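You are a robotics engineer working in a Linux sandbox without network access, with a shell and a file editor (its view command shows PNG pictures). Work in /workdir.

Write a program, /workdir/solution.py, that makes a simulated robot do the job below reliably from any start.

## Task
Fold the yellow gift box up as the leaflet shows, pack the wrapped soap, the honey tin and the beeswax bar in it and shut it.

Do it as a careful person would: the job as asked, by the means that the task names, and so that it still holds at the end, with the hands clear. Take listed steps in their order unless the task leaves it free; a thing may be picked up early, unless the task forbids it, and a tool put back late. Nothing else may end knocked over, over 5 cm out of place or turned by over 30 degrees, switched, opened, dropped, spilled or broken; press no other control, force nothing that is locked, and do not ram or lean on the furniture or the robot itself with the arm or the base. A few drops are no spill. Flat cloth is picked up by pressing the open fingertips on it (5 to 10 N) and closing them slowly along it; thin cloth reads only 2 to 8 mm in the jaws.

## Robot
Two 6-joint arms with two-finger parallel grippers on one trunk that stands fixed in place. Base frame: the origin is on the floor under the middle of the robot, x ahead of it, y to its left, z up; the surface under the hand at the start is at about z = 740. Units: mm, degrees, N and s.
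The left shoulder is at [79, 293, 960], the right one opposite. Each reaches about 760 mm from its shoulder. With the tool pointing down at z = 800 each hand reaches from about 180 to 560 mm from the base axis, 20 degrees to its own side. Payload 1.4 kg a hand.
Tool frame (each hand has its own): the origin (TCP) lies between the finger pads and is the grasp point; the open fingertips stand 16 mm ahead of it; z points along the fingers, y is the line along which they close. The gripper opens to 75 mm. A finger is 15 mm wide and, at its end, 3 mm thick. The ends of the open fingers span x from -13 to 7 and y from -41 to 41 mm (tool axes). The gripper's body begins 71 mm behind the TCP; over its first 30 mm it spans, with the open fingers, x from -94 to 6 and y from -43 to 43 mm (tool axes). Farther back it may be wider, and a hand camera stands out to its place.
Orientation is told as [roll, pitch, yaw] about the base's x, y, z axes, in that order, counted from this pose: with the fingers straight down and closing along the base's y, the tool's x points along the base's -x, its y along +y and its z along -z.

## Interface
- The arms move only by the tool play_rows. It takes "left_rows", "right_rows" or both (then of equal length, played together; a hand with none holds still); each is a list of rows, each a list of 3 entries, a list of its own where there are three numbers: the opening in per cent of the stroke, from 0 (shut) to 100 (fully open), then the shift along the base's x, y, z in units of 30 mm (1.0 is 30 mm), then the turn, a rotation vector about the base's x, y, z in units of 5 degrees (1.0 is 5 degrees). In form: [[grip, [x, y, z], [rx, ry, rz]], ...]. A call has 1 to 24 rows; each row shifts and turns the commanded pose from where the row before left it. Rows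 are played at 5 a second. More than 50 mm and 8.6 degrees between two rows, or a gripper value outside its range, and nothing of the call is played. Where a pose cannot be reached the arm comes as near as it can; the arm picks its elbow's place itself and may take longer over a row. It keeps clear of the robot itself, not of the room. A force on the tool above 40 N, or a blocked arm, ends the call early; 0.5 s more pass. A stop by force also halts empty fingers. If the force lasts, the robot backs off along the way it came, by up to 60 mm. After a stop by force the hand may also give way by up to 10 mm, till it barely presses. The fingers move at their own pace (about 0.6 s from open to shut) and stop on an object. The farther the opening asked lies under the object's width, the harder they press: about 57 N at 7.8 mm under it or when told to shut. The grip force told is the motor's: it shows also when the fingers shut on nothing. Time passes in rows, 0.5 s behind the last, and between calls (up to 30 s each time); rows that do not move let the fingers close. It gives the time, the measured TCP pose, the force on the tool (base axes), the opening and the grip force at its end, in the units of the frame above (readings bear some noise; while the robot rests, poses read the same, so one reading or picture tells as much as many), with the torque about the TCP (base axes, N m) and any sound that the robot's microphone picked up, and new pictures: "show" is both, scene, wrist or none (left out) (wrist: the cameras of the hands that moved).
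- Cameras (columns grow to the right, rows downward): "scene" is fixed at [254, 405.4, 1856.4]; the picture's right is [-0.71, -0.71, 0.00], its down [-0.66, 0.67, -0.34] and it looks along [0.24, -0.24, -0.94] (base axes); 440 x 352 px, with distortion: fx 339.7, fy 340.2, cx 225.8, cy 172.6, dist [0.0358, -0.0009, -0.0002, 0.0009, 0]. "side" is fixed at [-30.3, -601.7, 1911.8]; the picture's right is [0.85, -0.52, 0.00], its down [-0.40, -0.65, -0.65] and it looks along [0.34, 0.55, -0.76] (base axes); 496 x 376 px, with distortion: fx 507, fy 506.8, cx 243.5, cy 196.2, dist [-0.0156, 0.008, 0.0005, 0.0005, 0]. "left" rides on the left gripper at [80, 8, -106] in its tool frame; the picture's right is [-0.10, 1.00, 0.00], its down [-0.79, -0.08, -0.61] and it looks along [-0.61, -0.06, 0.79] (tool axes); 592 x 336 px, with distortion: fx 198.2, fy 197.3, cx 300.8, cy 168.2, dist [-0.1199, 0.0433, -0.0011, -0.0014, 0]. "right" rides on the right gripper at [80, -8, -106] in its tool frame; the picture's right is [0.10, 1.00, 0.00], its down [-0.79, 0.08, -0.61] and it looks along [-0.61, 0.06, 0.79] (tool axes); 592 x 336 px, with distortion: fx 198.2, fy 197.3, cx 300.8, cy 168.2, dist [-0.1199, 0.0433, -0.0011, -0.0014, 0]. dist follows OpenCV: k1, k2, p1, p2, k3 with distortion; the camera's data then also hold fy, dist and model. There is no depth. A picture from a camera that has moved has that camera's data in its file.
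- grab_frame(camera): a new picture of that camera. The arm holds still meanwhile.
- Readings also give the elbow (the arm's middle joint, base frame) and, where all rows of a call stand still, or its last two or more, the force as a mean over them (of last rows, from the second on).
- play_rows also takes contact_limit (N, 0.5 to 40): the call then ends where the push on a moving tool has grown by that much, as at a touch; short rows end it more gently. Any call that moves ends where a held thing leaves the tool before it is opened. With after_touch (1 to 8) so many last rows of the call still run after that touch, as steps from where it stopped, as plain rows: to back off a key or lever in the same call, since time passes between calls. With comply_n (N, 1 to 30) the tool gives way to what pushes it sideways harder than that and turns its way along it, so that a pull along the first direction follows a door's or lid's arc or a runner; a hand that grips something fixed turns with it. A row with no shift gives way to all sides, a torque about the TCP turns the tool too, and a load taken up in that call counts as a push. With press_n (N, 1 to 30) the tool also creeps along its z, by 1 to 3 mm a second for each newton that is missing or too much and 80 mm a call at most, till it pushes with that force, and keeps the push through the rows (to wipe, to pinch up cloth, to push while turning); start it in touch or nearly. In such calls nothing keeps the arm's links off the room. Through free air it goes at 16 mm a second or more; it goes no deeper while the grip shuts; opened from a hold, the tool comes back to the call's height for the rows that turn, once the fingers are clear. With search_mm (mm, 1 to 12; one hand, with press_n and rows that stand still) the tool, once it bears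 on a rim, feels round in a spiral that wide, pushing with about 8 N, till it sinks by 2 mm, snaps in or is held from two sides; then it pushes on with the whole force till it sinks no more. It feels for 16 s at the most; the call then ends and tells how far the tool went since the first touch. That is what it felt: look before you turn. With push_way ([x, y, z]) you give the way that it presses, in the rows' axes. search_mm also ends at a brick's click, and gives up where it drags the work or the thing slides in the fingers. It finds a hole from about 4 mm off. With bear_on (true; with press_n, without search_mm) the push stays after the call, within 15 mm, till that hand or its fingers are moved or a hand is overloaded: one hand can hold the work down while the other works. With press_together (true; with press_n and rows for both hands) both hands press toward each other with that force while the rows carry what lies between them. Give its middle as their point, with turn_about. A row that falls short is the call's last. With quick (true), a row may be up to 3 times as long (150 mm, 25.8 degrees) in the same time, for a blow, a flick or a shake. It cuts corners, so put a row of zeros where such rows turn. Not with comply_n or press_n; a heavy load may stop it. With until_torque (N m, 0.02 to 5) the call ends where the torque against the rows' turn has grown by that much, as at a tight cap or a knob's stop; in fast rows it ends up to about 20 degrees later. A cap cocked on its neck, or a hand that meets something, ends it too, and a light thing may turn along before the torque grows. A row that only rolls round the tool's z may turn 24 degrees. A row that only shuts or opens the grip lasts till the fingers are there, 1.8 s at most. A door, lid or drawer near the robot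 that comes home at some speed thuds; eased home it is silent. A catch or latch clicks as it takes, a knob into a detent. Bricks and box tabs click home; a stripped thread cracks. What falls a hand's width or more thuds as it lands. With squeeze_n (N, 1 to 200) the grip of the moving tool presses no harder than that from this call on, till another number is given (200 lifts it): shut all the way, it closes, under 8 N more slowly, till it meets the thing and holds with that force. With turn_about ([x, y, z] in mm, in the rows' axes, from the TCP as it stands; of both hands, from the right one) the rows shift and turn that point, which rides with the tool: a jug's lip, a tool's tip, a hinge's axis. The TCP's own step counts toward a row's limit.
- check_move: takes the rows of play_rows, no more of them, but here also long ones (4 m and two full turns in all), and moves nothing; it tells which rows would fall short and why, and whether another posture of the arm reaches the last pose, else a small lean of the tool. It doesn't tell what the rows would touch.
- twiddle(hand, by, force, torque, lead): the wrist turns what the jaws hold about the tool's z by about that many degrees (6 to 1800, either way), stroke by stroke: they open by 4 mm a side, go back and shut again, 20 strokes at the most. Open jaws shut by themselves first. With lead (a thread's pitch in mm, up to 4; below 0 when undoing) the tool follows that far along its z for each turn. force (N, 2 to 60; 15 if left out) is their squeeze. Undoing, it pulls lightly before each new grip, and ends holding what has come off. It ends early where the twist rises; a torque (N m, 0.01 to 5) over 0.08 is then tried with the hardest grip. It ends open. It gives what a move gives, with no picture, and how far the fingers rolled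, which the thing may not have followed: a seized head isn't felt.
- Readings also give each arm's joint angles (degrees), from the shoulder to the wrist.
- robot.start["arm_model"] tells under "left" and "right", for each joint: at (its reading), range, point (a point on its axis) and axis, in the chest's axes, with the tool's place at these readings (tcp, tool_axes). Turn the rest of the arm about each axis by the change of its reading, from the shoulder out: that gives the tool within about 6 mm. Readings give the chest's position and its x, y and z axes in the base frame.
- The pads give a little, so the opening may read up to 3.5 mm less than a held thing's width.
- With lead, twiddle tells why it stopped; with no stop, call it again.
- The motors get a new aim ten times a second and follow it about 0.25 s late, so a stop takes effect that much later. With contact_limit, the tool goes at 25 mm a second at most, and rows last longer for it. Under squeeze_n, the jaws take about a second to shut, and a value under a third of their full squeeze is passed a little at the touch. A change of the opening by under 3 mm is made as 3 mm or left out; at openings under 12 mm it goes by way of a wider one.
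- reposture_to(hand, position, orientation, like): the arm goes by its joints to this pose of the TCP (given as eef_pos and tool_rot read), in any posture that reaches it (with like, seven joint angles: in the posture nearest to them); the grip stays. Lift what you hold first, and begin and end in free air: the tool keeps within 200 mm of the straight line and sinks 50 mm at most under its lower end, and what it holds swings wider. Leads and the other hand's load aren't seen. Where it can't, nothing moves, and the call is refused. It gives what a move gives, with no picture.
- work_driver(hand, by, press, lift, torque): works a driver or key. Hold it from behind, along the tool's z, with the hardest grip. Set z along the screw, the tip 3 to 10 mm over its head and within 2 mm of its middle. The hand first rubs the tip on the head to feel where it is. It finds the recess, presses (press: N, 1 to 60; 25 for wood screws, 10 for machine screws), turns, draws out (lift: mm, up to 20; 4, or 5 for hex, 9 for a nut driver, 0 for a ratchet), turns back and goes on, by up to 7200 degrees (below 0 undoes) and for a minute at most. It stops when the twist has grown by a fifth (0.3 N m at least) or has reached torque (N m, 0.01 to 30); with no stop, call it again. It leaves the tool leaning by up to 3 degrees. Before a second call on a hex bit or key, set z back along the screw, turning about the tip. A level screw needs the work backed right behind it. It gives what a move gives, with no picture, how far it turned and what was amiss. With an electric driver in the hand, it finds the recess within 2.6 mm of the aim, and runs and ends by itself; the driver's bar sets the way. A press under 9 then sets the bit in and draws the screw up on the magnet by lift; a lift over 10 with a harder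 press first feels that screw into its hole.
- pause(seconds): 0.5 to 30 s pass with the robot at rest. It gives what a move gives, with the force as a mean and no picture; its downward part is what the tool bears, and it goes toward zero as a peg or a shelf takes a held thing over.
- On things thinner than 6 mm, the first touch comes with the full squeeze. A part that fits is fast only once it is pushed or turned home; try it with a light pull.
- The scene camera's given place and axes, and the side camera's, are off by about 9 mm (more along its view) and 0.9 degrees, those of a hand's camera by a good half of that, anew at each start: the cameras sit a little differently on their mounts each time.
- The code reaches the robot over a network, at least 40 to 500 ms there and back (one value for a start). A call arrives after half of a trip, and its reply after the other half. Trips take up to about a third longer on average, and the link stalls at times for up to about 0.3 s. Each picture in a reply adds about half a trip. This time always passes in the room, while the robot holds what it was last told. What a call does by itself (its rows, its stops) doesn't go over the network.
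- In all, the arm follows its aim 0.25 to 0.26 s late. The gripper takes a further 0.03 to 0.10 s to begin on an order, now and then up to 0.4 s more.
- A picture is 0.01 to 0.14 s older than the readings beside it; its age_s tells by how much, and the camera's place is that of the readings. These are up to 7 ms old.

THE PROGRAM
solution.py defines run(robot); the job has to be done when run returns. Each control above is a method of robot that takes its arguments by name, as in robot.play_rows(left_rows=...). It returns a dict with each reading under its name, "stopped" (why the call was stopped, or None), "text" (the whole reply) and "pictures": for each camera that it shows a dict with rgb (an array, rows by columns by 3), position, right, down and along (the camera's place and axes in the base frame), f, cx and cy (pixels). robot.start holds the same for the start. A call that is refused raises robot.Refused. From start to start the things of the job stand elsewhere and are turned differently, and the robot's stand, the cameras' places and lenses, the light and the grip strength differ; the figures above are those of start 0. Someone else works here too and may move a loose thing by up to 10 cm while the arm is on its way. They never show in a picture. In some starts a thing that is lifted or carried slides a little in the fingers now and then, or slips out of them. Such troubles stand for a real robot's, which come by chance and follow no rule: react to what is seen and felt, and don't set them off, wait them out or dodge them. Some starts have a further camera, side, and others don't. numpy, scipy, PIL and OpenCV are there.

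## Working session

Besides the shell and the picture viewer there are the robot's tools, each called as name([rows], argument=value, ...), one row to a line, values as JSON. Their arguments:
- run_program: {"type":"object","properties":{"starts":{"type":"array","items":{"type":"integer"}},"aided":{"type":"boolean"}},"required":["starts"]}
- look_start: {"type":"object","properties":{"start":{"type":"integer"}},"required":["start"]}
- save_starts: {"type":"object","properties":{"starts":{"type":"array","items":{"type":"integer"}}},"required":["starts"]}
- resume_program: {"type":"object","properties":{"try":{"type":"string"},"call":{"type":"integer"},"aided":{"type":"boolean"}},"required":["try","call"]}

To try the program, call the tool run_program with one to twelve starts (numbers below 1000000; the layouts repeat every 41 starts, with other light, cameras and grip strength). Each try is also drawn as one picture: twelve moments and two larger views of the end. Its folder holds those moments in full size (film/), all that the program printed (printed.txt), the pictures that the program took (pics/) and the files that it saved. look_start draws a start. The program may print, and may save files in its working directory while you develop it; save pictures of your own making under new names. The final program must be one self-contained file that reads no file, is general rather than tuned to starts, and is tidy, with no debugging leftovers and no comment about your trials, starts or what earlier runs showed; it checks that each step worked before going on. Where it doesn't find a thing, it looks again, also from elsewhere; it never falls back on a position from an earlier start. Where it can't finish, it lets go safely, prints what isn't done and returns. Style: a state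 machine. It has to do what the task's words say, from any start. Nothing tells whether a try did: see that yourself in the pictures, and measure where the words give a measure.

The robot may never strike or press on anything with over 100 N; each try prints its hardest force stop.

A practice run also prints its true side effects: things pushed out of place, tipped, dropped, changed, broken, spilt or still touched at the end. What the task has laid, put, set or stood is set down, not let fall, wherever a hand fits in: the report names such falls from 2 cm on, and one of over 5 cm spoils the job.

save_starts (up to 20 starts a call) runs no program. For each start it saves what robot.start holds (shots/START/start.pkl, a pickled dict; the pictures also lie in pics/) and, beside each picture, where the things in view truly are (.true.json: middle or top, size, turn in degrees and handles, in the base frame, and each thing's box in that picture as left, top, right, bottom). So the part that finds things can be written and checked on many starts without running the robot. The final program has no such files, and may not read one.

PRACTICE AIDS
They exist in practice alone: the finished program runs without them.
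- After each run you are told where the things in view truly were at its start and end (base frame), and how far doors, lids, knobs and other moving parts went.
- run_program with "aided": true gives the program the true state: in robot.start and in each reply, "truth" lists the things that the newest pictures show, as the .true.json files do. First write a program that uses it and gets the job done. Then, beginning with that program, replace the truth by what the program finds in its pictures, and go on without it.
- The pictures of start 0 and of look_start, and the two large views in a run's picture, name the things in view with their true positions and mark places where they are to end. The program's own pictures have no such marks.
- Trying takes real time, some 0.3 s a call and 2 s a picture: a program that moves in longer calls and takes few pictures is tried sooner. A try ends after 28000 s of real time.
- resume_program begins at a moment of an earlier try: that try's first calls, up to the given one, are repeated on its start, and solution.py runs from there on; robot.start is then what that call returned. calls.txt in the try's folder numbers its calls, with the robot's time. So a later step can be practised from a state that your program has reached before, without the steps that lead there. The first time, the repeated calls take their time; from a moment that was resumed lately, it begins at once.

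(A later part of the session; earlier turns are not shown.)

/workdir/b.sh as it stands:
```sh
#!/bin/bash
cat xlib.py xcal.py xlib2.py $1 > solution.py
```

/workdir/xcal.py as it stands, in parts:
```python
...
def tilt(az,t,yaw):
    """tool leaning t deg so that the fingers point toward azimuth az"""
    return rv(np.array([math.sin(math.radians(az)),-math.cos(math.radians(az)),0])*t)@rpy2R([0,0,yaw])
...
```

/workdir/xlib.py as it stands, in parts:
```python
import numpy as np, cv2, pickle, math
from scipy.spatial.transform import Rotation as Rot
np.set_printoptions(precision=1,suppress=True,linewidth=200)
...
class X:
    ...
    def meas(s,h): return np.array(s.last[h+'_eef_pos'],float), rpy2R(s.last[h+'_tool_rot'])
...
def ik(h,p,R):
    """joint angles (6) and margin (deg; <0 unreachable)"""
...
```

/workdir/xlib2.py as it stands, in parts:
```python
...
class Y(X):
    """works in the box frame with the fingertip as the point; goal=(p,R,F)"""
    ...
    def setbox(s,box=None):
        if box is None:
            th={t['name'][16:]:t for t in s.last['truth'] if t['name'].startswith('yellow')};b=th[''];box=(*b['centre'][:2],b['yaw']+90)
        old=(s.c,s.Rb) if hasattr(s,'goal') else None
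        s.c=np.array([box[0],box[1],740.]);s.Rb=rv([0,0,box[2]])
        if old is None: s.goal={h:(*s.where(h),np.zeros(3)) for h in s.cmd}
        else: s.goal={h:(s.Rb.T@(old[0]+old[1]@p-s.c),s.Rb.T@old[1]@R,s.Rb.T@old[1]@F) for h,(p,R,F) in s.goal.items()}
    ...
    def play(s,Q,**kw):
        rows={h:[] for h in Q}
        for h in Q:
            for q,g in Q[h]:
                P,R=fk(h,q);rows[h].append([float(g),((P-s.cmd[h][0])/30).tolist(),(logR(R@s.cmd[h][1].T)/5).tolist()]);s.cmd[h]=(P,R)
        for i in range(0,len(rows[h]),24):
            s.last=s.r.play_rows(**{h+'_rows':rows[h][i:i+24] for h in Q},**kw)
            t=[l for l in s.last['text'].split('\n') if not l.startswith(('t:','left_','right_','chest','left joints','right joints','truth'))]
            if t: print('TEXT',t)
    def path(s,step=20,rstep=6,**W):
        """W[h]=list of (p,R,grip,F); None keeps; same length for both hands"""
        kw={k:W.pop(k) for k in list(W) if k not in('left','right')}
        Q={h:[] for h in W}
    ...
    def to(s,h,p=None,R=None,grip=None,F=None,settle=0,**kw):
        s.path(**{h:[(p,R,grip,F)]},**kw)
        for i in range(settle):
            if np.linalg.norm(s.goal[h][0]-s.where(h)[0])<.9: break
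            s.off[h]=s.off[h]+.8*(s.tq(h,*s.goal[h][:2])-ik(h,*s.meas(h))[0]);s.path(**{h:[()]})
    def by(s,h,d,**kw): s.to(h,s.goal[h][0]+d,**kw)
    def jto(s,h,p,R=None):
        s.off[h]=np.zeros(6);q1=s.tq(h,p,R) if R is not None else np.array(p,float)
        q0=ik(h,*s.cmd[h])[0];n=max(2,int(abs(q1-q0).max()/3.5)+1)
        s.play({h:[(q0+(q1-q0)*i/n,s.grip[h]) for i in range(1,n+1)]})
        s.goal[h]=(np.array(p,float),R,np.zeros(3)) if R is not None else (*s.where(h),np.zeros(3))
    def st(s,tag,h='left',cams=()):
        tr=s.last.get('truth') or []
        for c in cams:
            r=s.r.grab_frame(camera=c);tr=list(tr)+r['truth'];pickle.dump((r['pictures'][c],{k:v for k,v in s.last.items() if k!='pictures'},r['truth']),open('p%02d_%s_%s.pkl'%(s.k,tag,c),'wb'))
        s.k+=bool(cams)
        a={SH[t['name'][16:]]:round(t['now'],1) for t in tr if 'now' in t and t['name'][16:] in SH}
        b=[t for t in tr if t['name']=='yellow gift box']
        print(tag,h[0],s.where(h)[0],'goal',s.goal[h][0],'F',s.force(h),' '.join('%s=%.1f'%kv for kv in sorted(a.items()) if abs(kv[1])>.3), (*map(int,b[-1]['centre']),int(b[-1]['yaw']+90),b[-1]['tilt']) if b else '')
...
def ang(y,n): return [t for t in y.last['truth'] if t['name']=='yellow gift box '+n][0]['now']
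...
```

resume_program(try="011_start0", call=25, aided=true)

```text
start 0: the program ran to its end; ended at 129 s after 77 calls; force stops 0; side effects: none; picture: runs/013_start0/film.png
truly, at the start (base frame, mm): yellow gift box middle [371.0, 201.0, 741.0], turned -100.0 degrees; wrapped soap middle [510.0, -228.0, 756.0], turned -108.0 degrees; yellow gift box inside top [375.0, 200.0, 743.0], turned -100.0 degrees; honey tin middle [338.0, -181.0, 757.0], turned -105.0 degrees; beeswax bar middle [425.0, -204.0, 756.0], turned -101.0 degrees; goods board middle [425.0, -204.0, 744.0], turned -105.0 degrees; yellow gift box front wall middle [284.0, 216.0, 741.0], turned to 0.0 degrees (shut 90.0, open 0.0); yellow gift box back wall middle [458.0, 186.0, 741.0], turned to -0.0 degrees (shut 90.0, open 0.0); yellow gift box right outer wall middle [349.0, 78.0, 741.0], turned to -0.0 degrees (shut 90.0, open 0.0); yellow gift box right front ear middle [267.0, 110.0, 741.0], turned to -0.0 degrees (shut 90.0, open 0.0); yellow gift box right back ear middle [437.0, 80.0, 741.0], turned to 0.0 degrees (shut 90.0, open 0.0); yellow gift box left front ear middle [304.0, 322.0, 741.0], turned to -0.0 degrees (shut 90.0, open 0.0); yellow gift box left outer wall middle [392.0, 324.0, 741.0], turned to -0.0 degrees (shut 90.0, open 0.0); yellow gift box right wall top middle [342.0, 39.0, 741.0], turned to 0.0 degrees (shut 90.0, open 0.0); yellow gift box left back ear middle [474.0, 292.0, 741.0], turned to 0.0 degrees (shut 90.0, open 0.0); yellow gift box left wall top middle [399.0, 363.0, 741.0], turned to 0.0 degrees (shut 90.0, open 0.0)
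truly, at the end (base frame, mm): yellow gift box middle [440.0, 174.0, 742.0], turned -95.0 degrees; wrapped soap middle [510.0, -228.0, 756.0], turned -108.0 degrees; yellow gift box inside top [444.0, 173.0, 743.0], turned -95.0 degrees; honey tin middle [338.0, -181.0, 757.0], turned -105.0 degrees; beeswax bar middle [425.0, -204.0, 756.0], turned -101.0 degrees; yellow gift box front wall middle [370.0, 179.0, 772.0], turned to 57.9 degrees (shut 90.0, open 0.0); yellow gift box left front ear middle [379.0, 287.0, 771.0], turned to 0.0 degrees (shut 90.0, open 0.0); yellow gift box right front ear middle [362.0, 72.0, 771.0], turned to 0.0 degrees (shut 90.0, open 0.0); yellow gift box left outer wall middle [450.0, 298.0, 742.0], turned to 0.0 degrees (shut 90.0, open 0.0); yellow gift box left wall top middle [453.0, 338.0, 742.0], turned to -0.0 degrees (shut 90.0, open 0.0); goods board middle [425.0, -204.0, 744.0], turned -105.0 degrees; yellow gift box back wall middle [528.0, 167.0, 742.0], turned to -0.0 degrees (shut 90.0, open 0.0); yellow gift box left back ear middle [535.0, 274.0, 742.0], turned to 0.1 degrees (shut 90.0, open 0.0); yellow gift box right outer wall middle [431.0, 49.0, 742.0], turned to 0.0 degrees (shut 90.0, open 0.0); yellow gift box left inner wall middle [457.0, 377.0, 742.0], turned to 0.0 degrees (shut 90.0, open 0.0); yellow gift box right wall top middle [427.0, 9.0, 742.0], turned to -0.0 degrees (shut 90.0, open 0.0)
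truly, parts that move: yellow gift box front wall turns from 90 (shut) to 0 (open) degrees: 0 at the start, 0 to 110.2 on the way, 57.9 at the end; yellow gift box back wall turns from 90 (shut) to 0 (open) degrees: -0 at the start, -0 to 1.3 on the way, -0 at the end; yellow gift box right outer wall turns from 90 (shut) to 0 (open) degrees: -0 at the start, -0 to 0.4 on the way, 0 at the end; yellow gift box right front ear turns from 90 (shut) to 0 (open) degrees: -0 at the start, -0 to -0 on the way, 0 at the end; yellow gift box right back ear turns from 90 (shut) to 0 (open) degrees: 0 at the start, 0 to 0.1 on the way, 0.1 at the end; yellow gift box left front ear turns from 90 (shut) to 0 (open) degrees: -0 at the start, -0 to -0 on the way, 0 at the end; yellow gift box left outer wall turns from 90 (shut) to 0 (open) degrees: -0 at the start, -0 to 0.3 on the way, 0 at the end; yellow gift box right wall top turns from 90 (shut) to 0 (open) degrees: 0 at the start, 0 to 0 on the way, -0 at the end
al [-52.6  35.    3. ] F [  0.3   0.1 -17.8] F=59.1 (430, 174, 741, -5, 0)
   gap 32.9 gf 2.4 rpy [  2.1   0.8 -89.8] M [-0.08, -0.17, -0.03] Fr [-4.9, 1.4, 6.5]
closing l [-48.3  34.    7.5] goal [-53.4  35.    2.9] F [ -0.1   0.1 -18.1] F=66.2 (431, 174, 741, -5, 0)
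   gap 24.2 gf 2.5 rpy [  2.9   1.  -90. ] M [0.04, -0.14, -0.03] Fr [2.2, -0.7, 1.0]
closing l [-47.5  34.3   6.7] goal [-54.3  35.    2.9] F [ -0.7  -0.2 -15.9] F=73.8 (431, 173, 741, -5, 0)
   gap 15.5 gf 3.1 rpy [  3.2   0.6 -89.7] M [0.01, -0.08, 0.02] Fr [-3.1, -0.9, 6.1]
closing l [-46.9  33.8   5.5] goal [-54.5  35.    2.9] F [ -1.   -0.3 -15.4] F=79.9 (431, 173, 741, -5, 0)
   gap 8.1 gf 2.4 rpy [  3.4   0.7 -89.8] M [-0.02, -0.16, -0.02] Fr [-5.4, 2.0, 4.6]
rot10 l [-36.9  32.7   3.3] goal [-54.5  35.    2.9] F [ -2.2  -0.6 -13. ] F=88.8 (440, 171, 742, -5, 0)
   gap 7.8 gf 1.9 rpy [ -5.5   0.6 -90.3] M [0.03, -0.24, 0.05] Fr [-6.1, 1.6, 2.7]
rot20 l [-29.3  32.2   2.8] goal [-54.5  35.    2.9] F [ -2.8  -0.5 -13.2] F=97.3 (445, 170, 741, -6, 0)
   gap 7.8 gf 0.7 rpy [-13.6   0.7 -90.9] M [-0.11, -0.19, 0.03] Fr [-7.7, 1.6, 7.1]
rot27 l [-25.6  32.1   2.6] goal [-54.5  35.    2.9] F [ -3.1  -0.4 -13.6] F=103.3 (448, 170, 741, -6, 0)
   gap 7.8 gf 0.7 rpy [-19.6   0.4 -91.1] M [0.15, -0.17, 0.03] Fr [-5.7, -0.5, 6.0]
rot34 l [-24.   31.6   2. ] goal [-54.5  35.    2.9] F [ -3.8   0.  -15.7] F=110.2 (448, 169, 741, -6, 0)
   gap 7.8 gf 0.5 rpy [-26.5   0.2 -91.4] M [0.06, -0.14, 0.06] Fr [-7.5, 2.0, 5.8]
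top l [-24.   31.6   2. ] goal [-54.5  35.    2.9] F [ -3.8   0.  -15.7] F=110.2 (448, 169, 741, -6, 0)
back24 l [-20.8  32.2   4.6] goal [-54.5  35.    2.9] F [ -3.9  -0.1 -10.6] F=100.5 (454, 171, 741, -6, 0)
   gap 7.8 gf 0.7 rpy [-16.8   0.2 -91.3] M [-0.03, -0.02, -0.04] Fr [4.6, -1.3, 1.3]
back14 l [-22.6  32.1   6.9] goal [-54.5  35.    2.9] F [ -3.1  -0.3 -10.6] B=0.8 F=90.3 (453, 170, 742, -6, 1)
   gap 7.8 gf 1.4 rpy [ -7.5   0.3 -91. ] M [-0.03, -0.08, -0.01] Fr [3.3, -0.9, 0.4]
back4 l [-31.3  33.4   8.9] goal [-54.5  35.    2.9] F [ -2.2  -0.4 -10.1] B=1.3 F=81.3 (446, 173, 743, -5, 2)
   gap 7.8 gf 0.8 rpy [  0.9   0.6 -90.3] M [-0.03, 0.03, -0.04] Fr [4.9, -2.4, -2.6]
open l [-41.   35.   11.2] goal [-54.5  35.    2.9] F [  0.4  -0.  -13. ] F=58.0 (441, 174, 742, -5, 0)
off l [-25.5  36.5  68.7] goal [-54.5  35.   47.9] F [  0.4  -0.3 -10.5] F=57.9 (440, 174, 742, -5, 0)
end l [-37.1  37.6 148.6] goal [-66.6  35.9 127.9] F [ 0.  -0.4 -9.9] F=57.9 (440, 174, 742, -5, 0)
```

```bash
cd /workdir; head -52 runs/013_start0/printed.txt | cut -c1-130; python mont.py 'p*top*' 'p*end*' -c 3 -s 1
```

```text
down l [-52.8  34.8   1.9] goal [-50.  35.   3.] F [ -0.2  -0.  -13.7] F=7.5 (428, 177, 742, -5, 0)
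closed l [-53.8  35.5   1.6] goal [-45.7  35.    3.1] F [  0.8   0.2 -15.3] F=8.6 (428, 177, 742, -5, 0)
   gap 71.0 gf 7.7 rpy [ -0.2   0.3 -89.9] M [0.09, -0.51, -0.02] Fr [-1.6, 0.4, 14.4]
rot10 l [-52.7  35.4   1.8] goal [-45.7  35.    3.1] F [ -0.1  -0.1 -14.5] F=19.5 (428, 177, 741, -5, 0)
   gap 70.7 gf 6.0 rpy [-10.8   0.8 -90.1] M [0.07, -0.59, 0.1] Fr [-2.8, 1.2, 12.4]
rot20 l [-50.4  34.8   1.6] goal [-45.7  35.    3.1] F [ -0.3  -0.1 -14.4] F=29.9 (428, 177, 741, -5, 0)
   gap 70.4 gf 4.7 rpy [-20.7   0.9 -90.3] M [-0.07, -0.63, -0.16] Fr [-4.4, 1.4, 13.8]
rot27 l [-51.1  35.    2.8] goal [-45.7  35.    3.1] F [ -0.2  -0.1 -14.1] F=37.4 (428, 177, 741, -5, 0)
   gap 63.9 gf 12.4 rpy [-27.8   0.7 -90.4] M [0.04, -0.6, 0.05] Fr [-4.7, 0.0, 13.7]
rot34 l [-50.   35.    2.3] goal [-45.7  35.    3.1] F [  0.1  -0.4 -12. ] F=43.8 (428, 177, 741, -5, 0)
   gap 63.9 gf 12.5 rpy [-34.1   0.6 -90.4] M [0.07, -0.48, -0.04] Fr [-3.8, -0.2, 12.3]
top l [-50.   35.    2.3] goal [-45.7  35.    3.1] F [  0.1  -0.4 -12. ] F=43.8 (428, 177, 741, -5, 0)
open l [-53.2  35.9   2.9] goal [-45.7  35.    3.1] F [  1.7   0.5 -11.4] F=16.7 (428, 177, 742, -5, 0)
off l [-49.6  37.1  44.2] goal [-45.7  35.   48.1] F [-0.6 -0.5  2.1] F=16.7 (428, 177, 742, -5, 0)
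down l [-53.   35.1   1.6] goal [-50.  35.   3.] F [  0.3  -0.1 -15.1] F=16.7 (428, 177, 742, -5, 0)
closed l [-53.4  35.3   1.6] goal [-45.7  35.    3.1] F [  1.    0.2 -16.3] F=17.7 (428, 176, 742, -5, 0)
   gap 68.5 gf 9.1 rpy [ -0.5   0.3 -89.7] M [0.07, -0.47, 0.03] Fr [-2.1, -0.7, 15.8]
rot10 l [-52.3  34.4   1.7] goal [-45.7  35.    3.1] F [ -0.1  -0.1 -14.6] F=28.7 (428, 176, 741, -5, 0)
   gap 68.2 gf 7.7 rpy [-11.    0.5 -90. ] M [-0.19, -0.54, -0.09] Fr [-3.6, 1.4, 14.8]
rot20 l [-50.1  35.1   1.5] goal [-45.7  35.    3.1] F [ -0.3  -0.4 -13.4] F=38.7 (428, 176, 741, -5, 0)
   gap 67.9 gf 5.9 rpy [-20.7   0.6 -90. ] M [0.04, -0.53, 0.05] Fr [-2.2, 0.8, 13.1]
rot27 l [-49.   34.8   1.1] goal [-45.7  35.    3.1] F [ -0.3  -0.4 -13.2] F=45.8 (428, 176, 741, -5, 0)
   gap 67.6 gf 4.2 rpy [-27.5   0.5 -90.2] M [0.03, -0.53, 0.03] Fr [-4.7, 1.0, 12.7]
rot34 l [-48.2  33.9   1. ] goal [-45.7  35.    3.1] F [ -0.5  -0.  -14.3] F=53.7 (428, 176, 741, -5, 0)
   gap 65.1 gf 10.0 rpy [-34.8   0.2 -90.3] M [0.04, -0.45, -0.08] Fr [-2.8, 0.0, 12.8]
top l [-48.2  33.9   1. ] goal [-45.7  35.    3.1] F [ -0.5  -0.  -14.3] F=53.7 (428, 176, 741, -5, 0)
open l [-50.8  34.    2.5] goal [-45.7  35.    3.1] F [  1.7   0.6 -11.6] F=25.7 (428, 176, 742, -5, 0)
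off l [-47.8  36.3  43.5] goal [-45.7  35.   48.1] F [-0.8 -0.6  2.6] F=25.7 (429, 176, 742, -5, 0)
down l [-52.5  34.3   1.6] goal [-50.  35.   3.] F [  0.3  -0.  -15. ] F=25.7 (429, 176, 742, -5, 0)
closed l [-53.6  34.3   1.6] goal [-45.9  35.    3.1] F [  1.2   0.3 -16.8] F=27.4 RO=0.4 (428, 176, 742, -5, 0)
   gap 63.9 gf 7.5 rpy [ -0.6   0.2 -89.9] M [-0.02, -0.49, -0.08] Fr [-2.0, -1.2, 15.9]
rot10 l [-52.3  34.3   1.8] goal [-45.9  35.    3.1] F [ -0.2  -0.2 -13.7] F=38.0 RO=0.4 (428, 176, 741, -5, 0)
   gap 63.5 gf 6.3 rpy [-10.8   0.2 -89.9] M [0.05, -0.52, 0.0] Fr [-3.7, -0.7, 14.1]
rot20 l [-50.2  33.8   1.7] goal [-45.9  35.    3.1] F [ -0.2  -0.1 -14. ] F=48.7 RO=0.4 (428, 176, 741, -5, 0)
   gap 63.2 gf 4.3 rpy [-20.8   0.2 -90. ] M [-0.05, -0.39, -0.02] Fr [0.8, -0.5, 11.0]
rot27 l [-49.5  33.7   1.7] goal [-45.9  35.    3.1] F [ -0.2  -0.3 -12.5] F=55.8 RO=0.4 (428, 176, 741, -5, 0)
   gap 61.1 gf 10.4 rpy [-27.2   0.3 -90.3] M [-0.02, -0.42, 0.0] Fr [-2.5, 1.0, 12.1]
rot34 l [-48.3  33.8   0.9] goal [-45.9  35.    3.1] F [ -0.3  -0.1 -13.5] F=63.4 RO=0.4 (428, 176, 741, -5, 0)
   gap 61.1 gf 9.9 rpy [-34.5   0.1 -90.2] M [0.04, -0.38, 0.02] Fr [-3.5, 0.1, 11.3]
top l [-48.3  33.8   0.9] goal [-45.9  35.    3.1] F [ -0.3  -0.1 -13.5] F=63.4 RO=0.4 (428, 176, 741, -5, 0)
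open l [-51.4  34.    2.5] goal [-45.9  35.    3.1] F [  1.6   0.6 -11.4] F=31.8 RO=0.4 (428, 176, 742, -5, 0)
off l [-48.4  33.6  42.5] goal [-45.9  35.   48.1] F [-0.7 -0.2  2.2] F=31.8 RO=0.4 (428, 176, 742, -5, 0)
down l [-51.7  33.6   2. ] goal [-50.  35.   3.] F [  0.1   0.2 -14.5] F=31.8 (428, 176, 742, -5, 0)
TEXT ['stopped in row 1 (left hand): the held thing left the tool; the commanded pose is now the measured one']
closed l [-51.5  36.    4.2] goal [-50.6  35.    3. ] F [  0.2  -0.1 -16.5] F=43.7 (427, 176, 742, -5, 0)
   gap 50.8 gf 1.1 rpy [  1.2   0.9 -90. ] M [0.03, -0.11, -0.01] Fr [0.0, 0.1, 1.6]
closing l [-51.1  35.1   6.1] goal [-51.6  35.    3. ] F [  0.4   0.1 -17.8] F=51.6 (429, 175, 742, -5, 0)
   gap 41.9 gf 1.7 rpy [  1.6   0.8 -89.9] M [0.0, -0.2, 0.06] Fr [-4.8, 0.6, 2.6]
closing l [-49.8  34.7   6.8] goal [-52.6  35.    3. ] F [  0.3   0.1 -17.8] F=59.1 (430, 174, 741, -5, 0)
   gap 32.9 gf 2.4 rpy [  2.1   0.8 -89.8] M [-0.08, -0.17, -0.03] Fr [-4.9, 1.4, 6.5]
closing l [-48.3  34.    7.5] goal [-53.4  35.    2.9] F [ -0.1   0.1 -18.1] F=66.2 (431, 174, 741, -5, 0)
   gap 24.2 gf 2.5 rpy [  2.9   1.  -90. ] M [0.04, -0.14, -0.03] Fr [2.2, -0.7, 1.0]
```

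View /workdir/v/m.png

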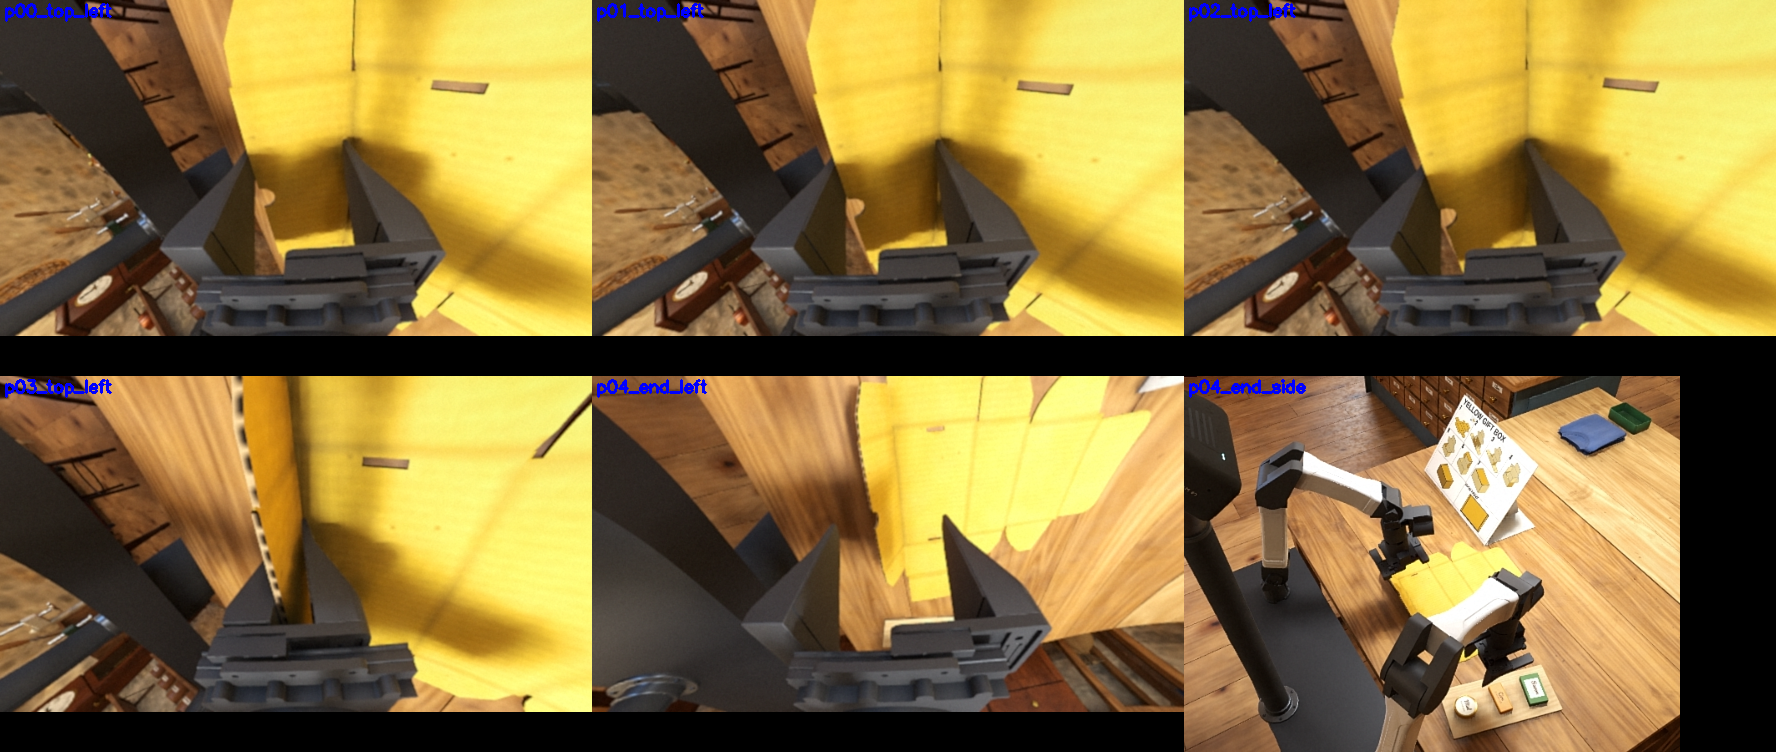

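```bash
cd /workdir; python - <<'EOF'
s=open('xlib2.py').read()
s=s.replace("            if t: print('TEXT',t)","""            if t: print('TEXT',t)
            if 'now the measured' in s.last['text']:
                for hh in Q: s.cmd[hh]=s.meas(hh)
                break""")
open('xlib2.py','w').write(s)
EOF
cat > e7.py <<'EOF'
def run(robot):
    y=Y(robot);y.grip['right']=100;y.grip['left']=0;y.setbox();h='left'
    RH=tilt(50,25,60)
    y.jto('right',[10,-185,100],RH);y.to('right',[10,-185,12],settle=1);y.to('right',[10,-185,4]);y.to('right',F=[0,0,-14]);y.st('hold','right');y.setbox()
    R=tilt(0,0,-90)
    def P(a):
        t=math.radians(a);r=62
        return np.array([-51.5-r*math.cos(t)-5*math.sin(t),35,2+r*math.sin(t)-3*math.cos(t)])
    y.to(h,[-125,35,100],R);y.to(h,[-125,35,45],settle=1)
    a0=50
    for top,hold in((90,0),(110,0),(110,8),(130,0),(130,0),(150,0),(150,8),(170,0),(180,0)):
        y.path(left=[(P(a),) for a in range(a0,top+1,10)])
        if hold: y.last=robot.pause(seconds=hold)
        y.st('at%d'%top)
        y.path(left=[(P(a),) for a in range(top,a0-1,-10)]);y.st('  rest')
        a0=int(ang(y,'front wall')//10*10-10)
    y.last=robot.pause(seconds=20);y.st('  rest')
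    y.by(h,[-20,0,80]);y.st('end',cams=['left','side'])
EOF
./b.sh e7.py; tail -3 runs/013_start0/calls.txt
```

```text
100 128.0 s play_rows
101 128.2 s grab_frame
102 128.5 s grab_frame
```

resume_program(try="013_start0", call=102, aided=true)

```text
start 0: the program ran to its end; ended at 230 s after 34 calls; force stops 0; side effects: gift box right inner is still touched; picture: runs/014_start0/film.png
truly, at the start (base frame, mm): yellow gift box middle [371.0, 201.0, 741.0], turned -100.0 degrees; wrapped soap middle [510.0, -228.0, 756.0], turned -108.0 degrees; yellow gift box inside top [375.0, 200.0, 743.0], turned -100.0 degrees; honey tin middle [338.0, -181.0, 757.0], turned -105.0 degrees; beeswax bar middle [425.0, -204.0, 756.0], turned -101.0 degrees; goods board middle [425.0, -204.0, 744.0], turned -105.0 degrees; yellow gift box front wall middle [284.0, 216.0, 741.0], turned to 0.0 degrees (shut 90.0, open 0.0); yellow gift box back wall middle [458.0, 186.0, 741.0], turned to -0.0 degrees (shut 90.0, open 0.0); yellow gift box right outer wall middle [349.0, 78.0, 741.0], turned to -0.0 degrees (shut 90.0, open 0.0); yellow gift box right front ear middle [267.0, 110.0, 741.0], turned to -0.0 degrees (shut 90.0, open 0.0); yellow gift box right back ear middle [437.0, 80.0, 741.0], turned to 0.0 degrees (shut 90.0, open 0.0); yellow gift box left front ear middle [304.0, 322.0, 741.0], turned to -0.0 degrees (shut 90.0, open 0.0); yellow gift box left outer wall middle [392.0, 324.0, 741.0], turned to -0.0 degrees (shut 90.0, open 0.0); yellow gift box right wall top middle [342.0, 39.0, 741.0], turned to 0.0 degrees (shut 90.0, open 0.0); yellow gift box left back ear middle [474.0, 292.0, 741.0], turned to 0.0 degrees (shut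 90.0, open 0.0); yellow gift box left wall top middle [399.0, 363.0, 741.0], turned to 0.0 degrees (shut 90.0, open 0.0)
truly, at the end (base frame, mm): yellow gift box middle [442.0, 174.0, 742.0], turned -95.0 degrees; wrapped soap middle [510.0, -228.0, 756.0], turned -108.0 degrees; yellow gift box inside top [446.0, 173.0, 743.0], turned -95.0 degrees; honey tin middle [338.0, -181.0, 757.0], turned -105.0 degrees; beeswax bar middle [425.0, -204.0, 756.0], turned -101.0 degrees; yellow gift box right inner wall middle [424.0, -29.0, 741.0], turned to 0.4 degrees (shut 90.0, open 0.0); yellow gift box right wall top middle [427.0, 10.0, 741.0], turned to -0.4 degrees (shut 90.0, open 0.0); yellow gift box right outer wall middle [431.0, 49.0, 742.0], turned to -0.0 degrees (shut 90.0, open 0.0); yellow gift box right front ear middle [377.0, 71.0, 776.0], turned to -1.0 degrees (shut 90.0, open 0.0); yellow gift box right back ear middle [519.0, 59.0, 742.0], turned to 0.1 degrees (shut 90.0, open 0.0); yellow gift box front wall middle [386.0, 179.0, 777.0], turned to 83.1 degrees (shut 90.0, open 0.0); yellow gift box left front ear middle [396.0, 286.0, 776.0], turned to -1.0 degrees (shut 90.0, open 0.0); goods board middle [425.0, -204.0, 744.0], turned -105.0 degrees; yellow gift box right lid wing middle [606.0, 55.0, 742.0], turned to 0.0 degrees (shut 90.0, open 0.0); yellow gift box left outer wall middle [453.0, 298.0, 742.0], turned to 0.0 degrees (shut 90.0, open 0.0); yellow gift box back wall middle [530.0, 166.0, 742.0], turned to -0.0 degrees (shut 90.0, open 0.0)
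truly, parts that move: yellow gift box front wall turns from 90 (shut) to 0 (open) degrees: 0 at the start, 0 to 141.4 on the way, 83.1 at the end; yellow gift box back wall turns from 90 (shut) to 0 (open) degrees: -0 at the start, -0.1 to 1.3 on the way, -0 at the end; yellow gift box right outer wall turns from 90 (shut) to 0 (open) degrees: -0 at the start, -0.1 to 0.4 on the way, -0 at the end; yellow gift box right front ear turns from 90 (shut) to 0 (open) degrees: -0 at the start, -7.2 to -0 on the way, -1 at the end; yellow gift box right back ear turns from 90 (shut) to 0 (open) degrees: 0 at the start, 0 to 0.1 on the way, 0.1 at the end; yellow gift box left front ear turns from 90 (shut) to 0 (open) degrees: -0 at the start, -7.2 to -0 on the way, -1 at the end; yellow gift box left outer wall turns from 90 (shut) to 0 (open) degrees: -0 at the start, -0 to 0.3 on the way, 0 at the end; yellow gift box right wall top turns from 90 (shut) to 0 (open) degrees: 0 at the start, -0.4 to 0 on the way, -0.4 at the end
hold r [   7.4 -185.1    3.5] goal [  10. -185.    4.] F [  1.1   0.7 -15.8] F=57.9 (440, 174, 742, -5, 0)
at90 l [-65.5  35.5  61.3] goal [-56.5  35.   64. ] F [ 1.   0.1 -0.1] F=83.7 (441, 174, 742, -5, 0)
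  rest l [-96.1  35.3  44.8] goal [-95.2  35.   47.6] F [0.2 0.  0. ] F=59.6 (441, 174, 742, -5, 0)
at110 l [-45.5  35.6  60.7] goal [-35.   35.   61.3] F [ 1.5  0.2 -1.5] F=99.4 (441, 174, 742, -5, 0)
  rest l [-102.8   35.5   36.6] goal [-102.2   35.    39.6] F [-0.  -0.   1.1] F=59.6 (441, 174, 742, -5, 0)
at110 l [-45.2  34.8  61.2] goal [-35.   35.   61.3] F [ 1.5  0.4 -1.5] F=99.4 (441, 174, 742, -5, 0)
  rest l [-103.1   35.1   36.4] goal [-102.2   35.    39.6] F [0.  0.  0.8] F=59.6 (441, 174, 742, -5, 0)
at130 l [-29.9  35.8  52.5] goal [-15.5  35.   51.4] F [ 2.2  0.3 -2.6] F=115.2 (441, 174, 742, -5, 0)
  rest l [-104.7   35.8   35.7] goal [-102.2   35.    39.6] F [-0.2 -0.2  2.3] F=62.4 (441, 174, 742, -5, 0)
at130 l [-30.7  36.   51.3] goal [-15.5  35.   51.4] F [ 2.1  0.2 -2.1] F=115.1 RI=0.4 (441, 174, 742, -5, 0)
  rest l [-96.9  35.6  44. ] goal [-95.2  35.   47.6] F [-0.  -0.1  1.2] F=63.9 RI=0.4 (441, 174, 742, -5, 0)
at150 l [-14.3  35.8  39.8] goal [-0.3 35.  35.6] F [ 2.6  0.5 -4.9] F=136.0 LFe=-1.1 RFe=-1.1 RI=0.4 (441, 174, 742, -5, 0)
  rest l [-96.   36.1  43.6] goal [-95.2  35.   47.6] F [-0.2 -0.3  1.7] F=71.0 LFe=-1.4 RFe=-1.4 RI=0.4 (441, 174, 742, -5, 0)
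at150 l [-15.5  36.1  38.1] goal [-0.3 35.  35.6] F [ 2.4  0.3 -3.4] F=136.6 LFe=-2.5 RFe=-2.5 RI=0.4 (441, 174, 742, -5, 0)
  rest l [-88.3  35.   50.8] goal [-86.8  35.   54.2] F [0.1 0.  0.4] F=80.7 LFe=-1.3 RFe=-1.3 RI=0.4 (441, 174, 742, -5, 0)
at170 l [-21.   38.6  28.5] goal [ 8.7 35.  15.7] F [ 5.2  0.7 -9.9] F=139.0 LFe=-4.5 RFe=-4.5 RI=0.4 (441, 174, 742, -5, 0)
  rest l [-78.5  36.4  55.9] goal [-77.4  35.   59.2] F [-0.1 -0.2  1.8] F=81.6 LFe=-1.1 RFe=-1.1 RI=0.4 (442, 174, 742, -5, 0)
at180 l [-8.4 35.5 34.5] goal [10.5 35.   5. ] F [  5.5   1.6 -16.1] F=141.4 LFe=-7.2 RFe=-7.2 RI=0.4 RT=-0.4 (442, 174, 741, -5, 0)
  rest l [-78.7  35.7  56.6] goal [-77.4  35.   59.2] F [ 0.2 -0.1  0.1] F=83.1 LFe=-1.0 RFe=-1.0 RI=0.4 RT=-0.4 (442, 174, 742, -5, 0)
  rest l [-79.1  35.7  56.3] goal [-77.4  35.   59.2] F [ 0.1 -0.1  0.5] F=83.1 LFe=-1.0 RFe=-1.0 RI=0.4 RT=-0.4 (442, 174, 742, -5, 0)
end l [-98.3  35.  134.2] goal [-97.4  35.  139.2] F [-0.3 -0.2  2.1] F=83.1 LFe=-1.0 RFe=-1.0 RI=0.4 RT=-0.4 (442, 174, 742, -5, 0)
```

```bash
cd /workdir
sed -n 1,30p outl2.py; ls v; python - <<'EOF'
import cv2,numpy as np
src=open('/workdir/outl2.py').read()
ns={}
exec('import numpy as np\n'+src[src.index('HALF'):src.index('def ')],ns)
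print([k for k in ns if k[0]!='_'])
EOF
```

```text
from outl import *
from scipy.ndimage import map_coordinates
import glob,json
HALF=[(-114.5,0),(-117.3,7),(-124.2,10),(-124.2,85),(-122,85),(-121,108),(-106,131.3),(-58,131.3),(-53.5,126),(-53.5,88),(-51,88),(-51,166),(-47.3,166),(-45,239.3),(45,239.3),(47.3,166),(51,166),(51,88),(53.5,88),(53.5,126),(58,131.3),(106,131.3),(121,108),(122,86),(127,86),(137,111),(153,130),(168,139.5),(186,140.5),(193,139.5),(214,80),(224,77),(224,73),(276,70),(285,62),(289,52),(289,0)]
def samples(HALF,step=4):
    poly=np.array(HALF+[(x,-y) for x,y in HALF[-2:0:-1]],float);P=[];N=[]
    for a,b in zip(poly,np.roll(poly,-1,0)):
        L=np.linalg.norm(b-a)
        if L<6: continue
        t=(b-a)/L
        for s in np.arange(2.5,L-2,step):
            q=a+t*s
            if 50<abs(q[0])<55 and 85<abs(q[1])<133: continue
            P.append([*q,0]);N.append([-t[1],t[0],0])
    return np.array(P),np.array(N)
def feat(rgb):
    f=rgb.astype(np.float32)+8; return (f[...,1]-f[...,2])/f.sum(2)*3
def fit(p,box,Rc,C,ranges=(25,12,6,3,3)):
    K,D,_,_=cam_model(p);F=cv2.GaussianBlur(feat(p['rgb']),(0,0),.7)
    dark=cv2.dilate((p['rgb'].max(2)<75).astype(np.uint8),np.ones((7,7)))
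    P,N=samples(HALF);Rb=rv([0,0,box[2]]);P=P@Rb.T+[box[0],box[1],742];N=N@Rb.T
    for r in ranges:
        uv=proj(P,K,D,Rc,C);t=proj(P+np.cross([0,0,1],N),K,D,Rc,C)-uv;n=np.c_[t[:,1],-t[:,0]];n/=np.linalg.norm(n,axis=1,keepdims=True)
        n*=np.sign(((proj(P+N,K,D,Rc,C)-uv)*n).sum(1))[:,None]
        Q=(P-C)@Rc.T
        ok=(uv>3).all(1)&(uv<[588,332]).all(1)&(Q[:,2]>np.hypot(Q[:,0],Q[:,1])/2.2)
        s=np.arange(-r-2,r+2.01,.25);xy=uv[:,None]+s[None,:,None]*n[:,None]
        v=map_coordinates(F,[xy[...,1],xy[...,0]],order=1,mode='nearest');dk=map_coordinates(dark,[xy[...,1],xy[...,0]],order=0,mode='nearest')
        g=(v[:,:-12]-v[:,12:])*(1-dk[:,6:-6]);k=g.argmax(1);ok&=g.max(1)>.12
        tgt=uv+s[6:-6][k][:,None]*n
a.png
b.png
blank1.png
blank2.png
leaf.png
leaf2.png
m.png
m0.png
m1.png
m2.png
m3.png
s0_left.png
s0_right.png
s0_scene.png
s0_side.png
['np', 'HALF']
```

View /workdir/v/blank2.png

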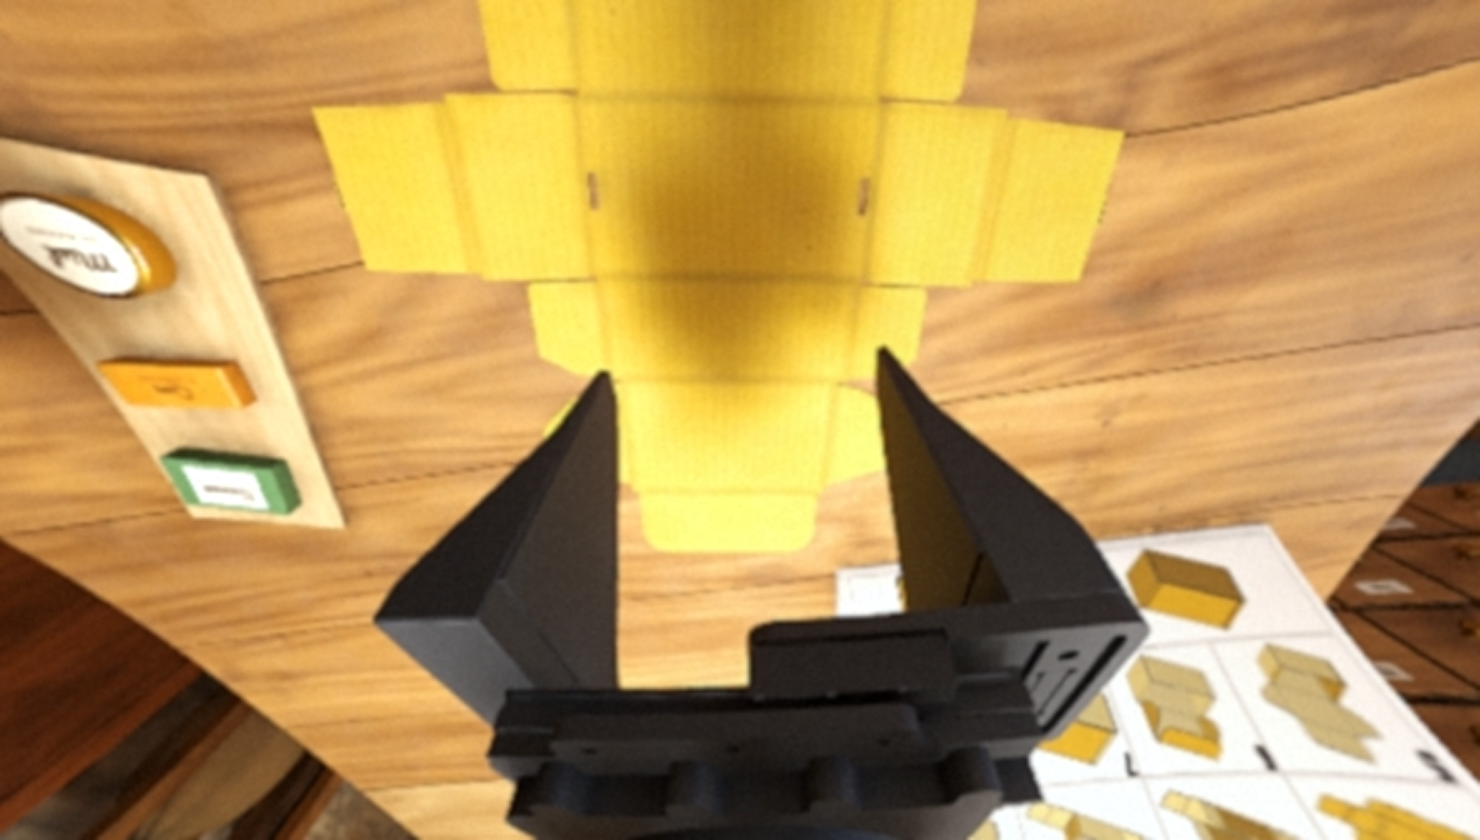

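View /workdir/v/leaf2.png

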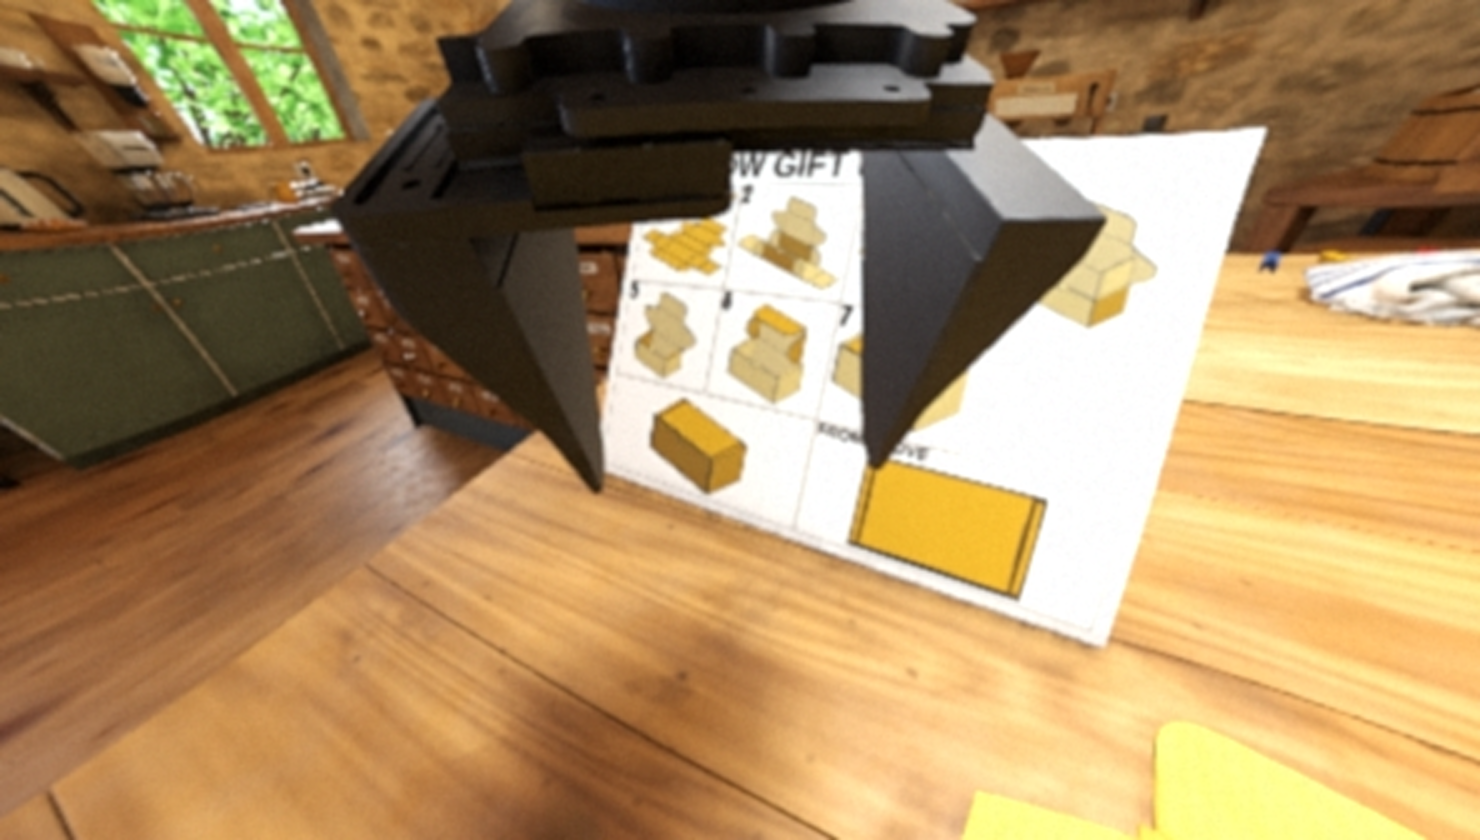

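```bash
cd /workdir; cat > e8.py <<'EOF'
def run(robot):
    y=Y(robot,(0,0,0));y.grip['right']=100;y.grip['left']=100
    y.jto('left',[400,150,150],tilt(-90,25,80));
    for k,yaw in enumerate((0,-90,90,45)):
        y.jto('right',[400,-100,110],tilt(0,0,yaw));y.st('h%d'%k,cams=['left'])
EOF
./b.sh e8.py; python - <<'EOF'
exec(open('/workdir/xlib.py').read());exec(open('/workdir/xcal.py').read())
for yaw in (0,-90,90,45): print(ik('right',[400,-100,866],tilt(0,0,yaw)))
for t in(25,45,60):
  for yaw in(-90,-80,90):
    R=tilt(-90,t,yaw);print(t,yaw,ik('left',[400,150,900],R),R@[-.61,0,.79])
EOF
```

```text
(array([27.5, 39.4, 77.6, 63. , 90. , 27.5]), np.float64(25.004885838766853))
(array([ 24.6,  26.6,  98. ,  55.4,  90. , 114.6]), np.float64(3.3532291480688485))
(array([ 35.7,  36.1,  83.1,  60.8,  90. , -54.3]), np.float64(27.19569995127611))
(array([ 31.9,  40.4,  75.9,  63.7,  90. , -13.1]), np.float64(24.31338943935637))
25 -90 (array([ 19.4,  19. , 100.2,  52. ,  66.5, -68.8]), np.float64(35.9950754643895)) [ 0.  -0.9 -0.5]
25 -80 (array([ 18.9,  20.6,  98.1,  52.7,  66.4, -59.3]), np.float64(35.27628047210733)) [ 0.1 -0.9 -0.5]
25 90 (array([  6.7,  19.5, 108.3,  49.1,  65.2,  97.4]), np.float64(20.64836737453159)) [ 0.   0.2 -1. ]
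45 -90 (array([ 10.6,  17. , 107.9,  44.7,  46. , -75.2]), np.float64(42.76851638273675)) [ 0.  -1.  -0.1]
45 -80 (array([ 10.3,  18.6, 105.8,  45.5,  45.9, -65.6]), np.float64(42.547395034305)) [ 0.1 -1.  -0.1]
45 90 (array([  0.2,  24.6, 112.8,  42.4,  45. ,  90.3]), np.float64(27.72497658102904)) [ 0.  -0.1 -1. ]
60 -90 (array([  4.7,  19.1, 111.8,  41.1,  30.3, -80.7]), np.float64(28.32860574354408)) [ 0.  -1.   0.1]
60 -80 (array([  4.5,  20.7, 109.7,  41.8,  30.3, -71. ]), np.float64(28.307010478100707)) [ 0.1 -1.   0.1]
60 90 (array([ -2.7,  31.3, 113.8,  39.5,  30.1,  84.6]), np.float64(28.112173135638372)) [ 0.  -0.4 -0.9]
```

```bash
cd /workdir; cat > e8.py <<'EOF'
def run(robot):
    y=Y(robot,(0,0,0));y.grip['right']=100;y.grip['left']=100
    y.jto('left',[380,50,230],tilt(-90,66,-90));
    for k,yaw in enumerate((0,-90,90,45)):
        y.jto('right',[380,-120,60],tilt(0,0,yaw));y.st('h%d'%k,cams=['left'])
EOF
./b.sh e8.py
```

```text
(no output)
```

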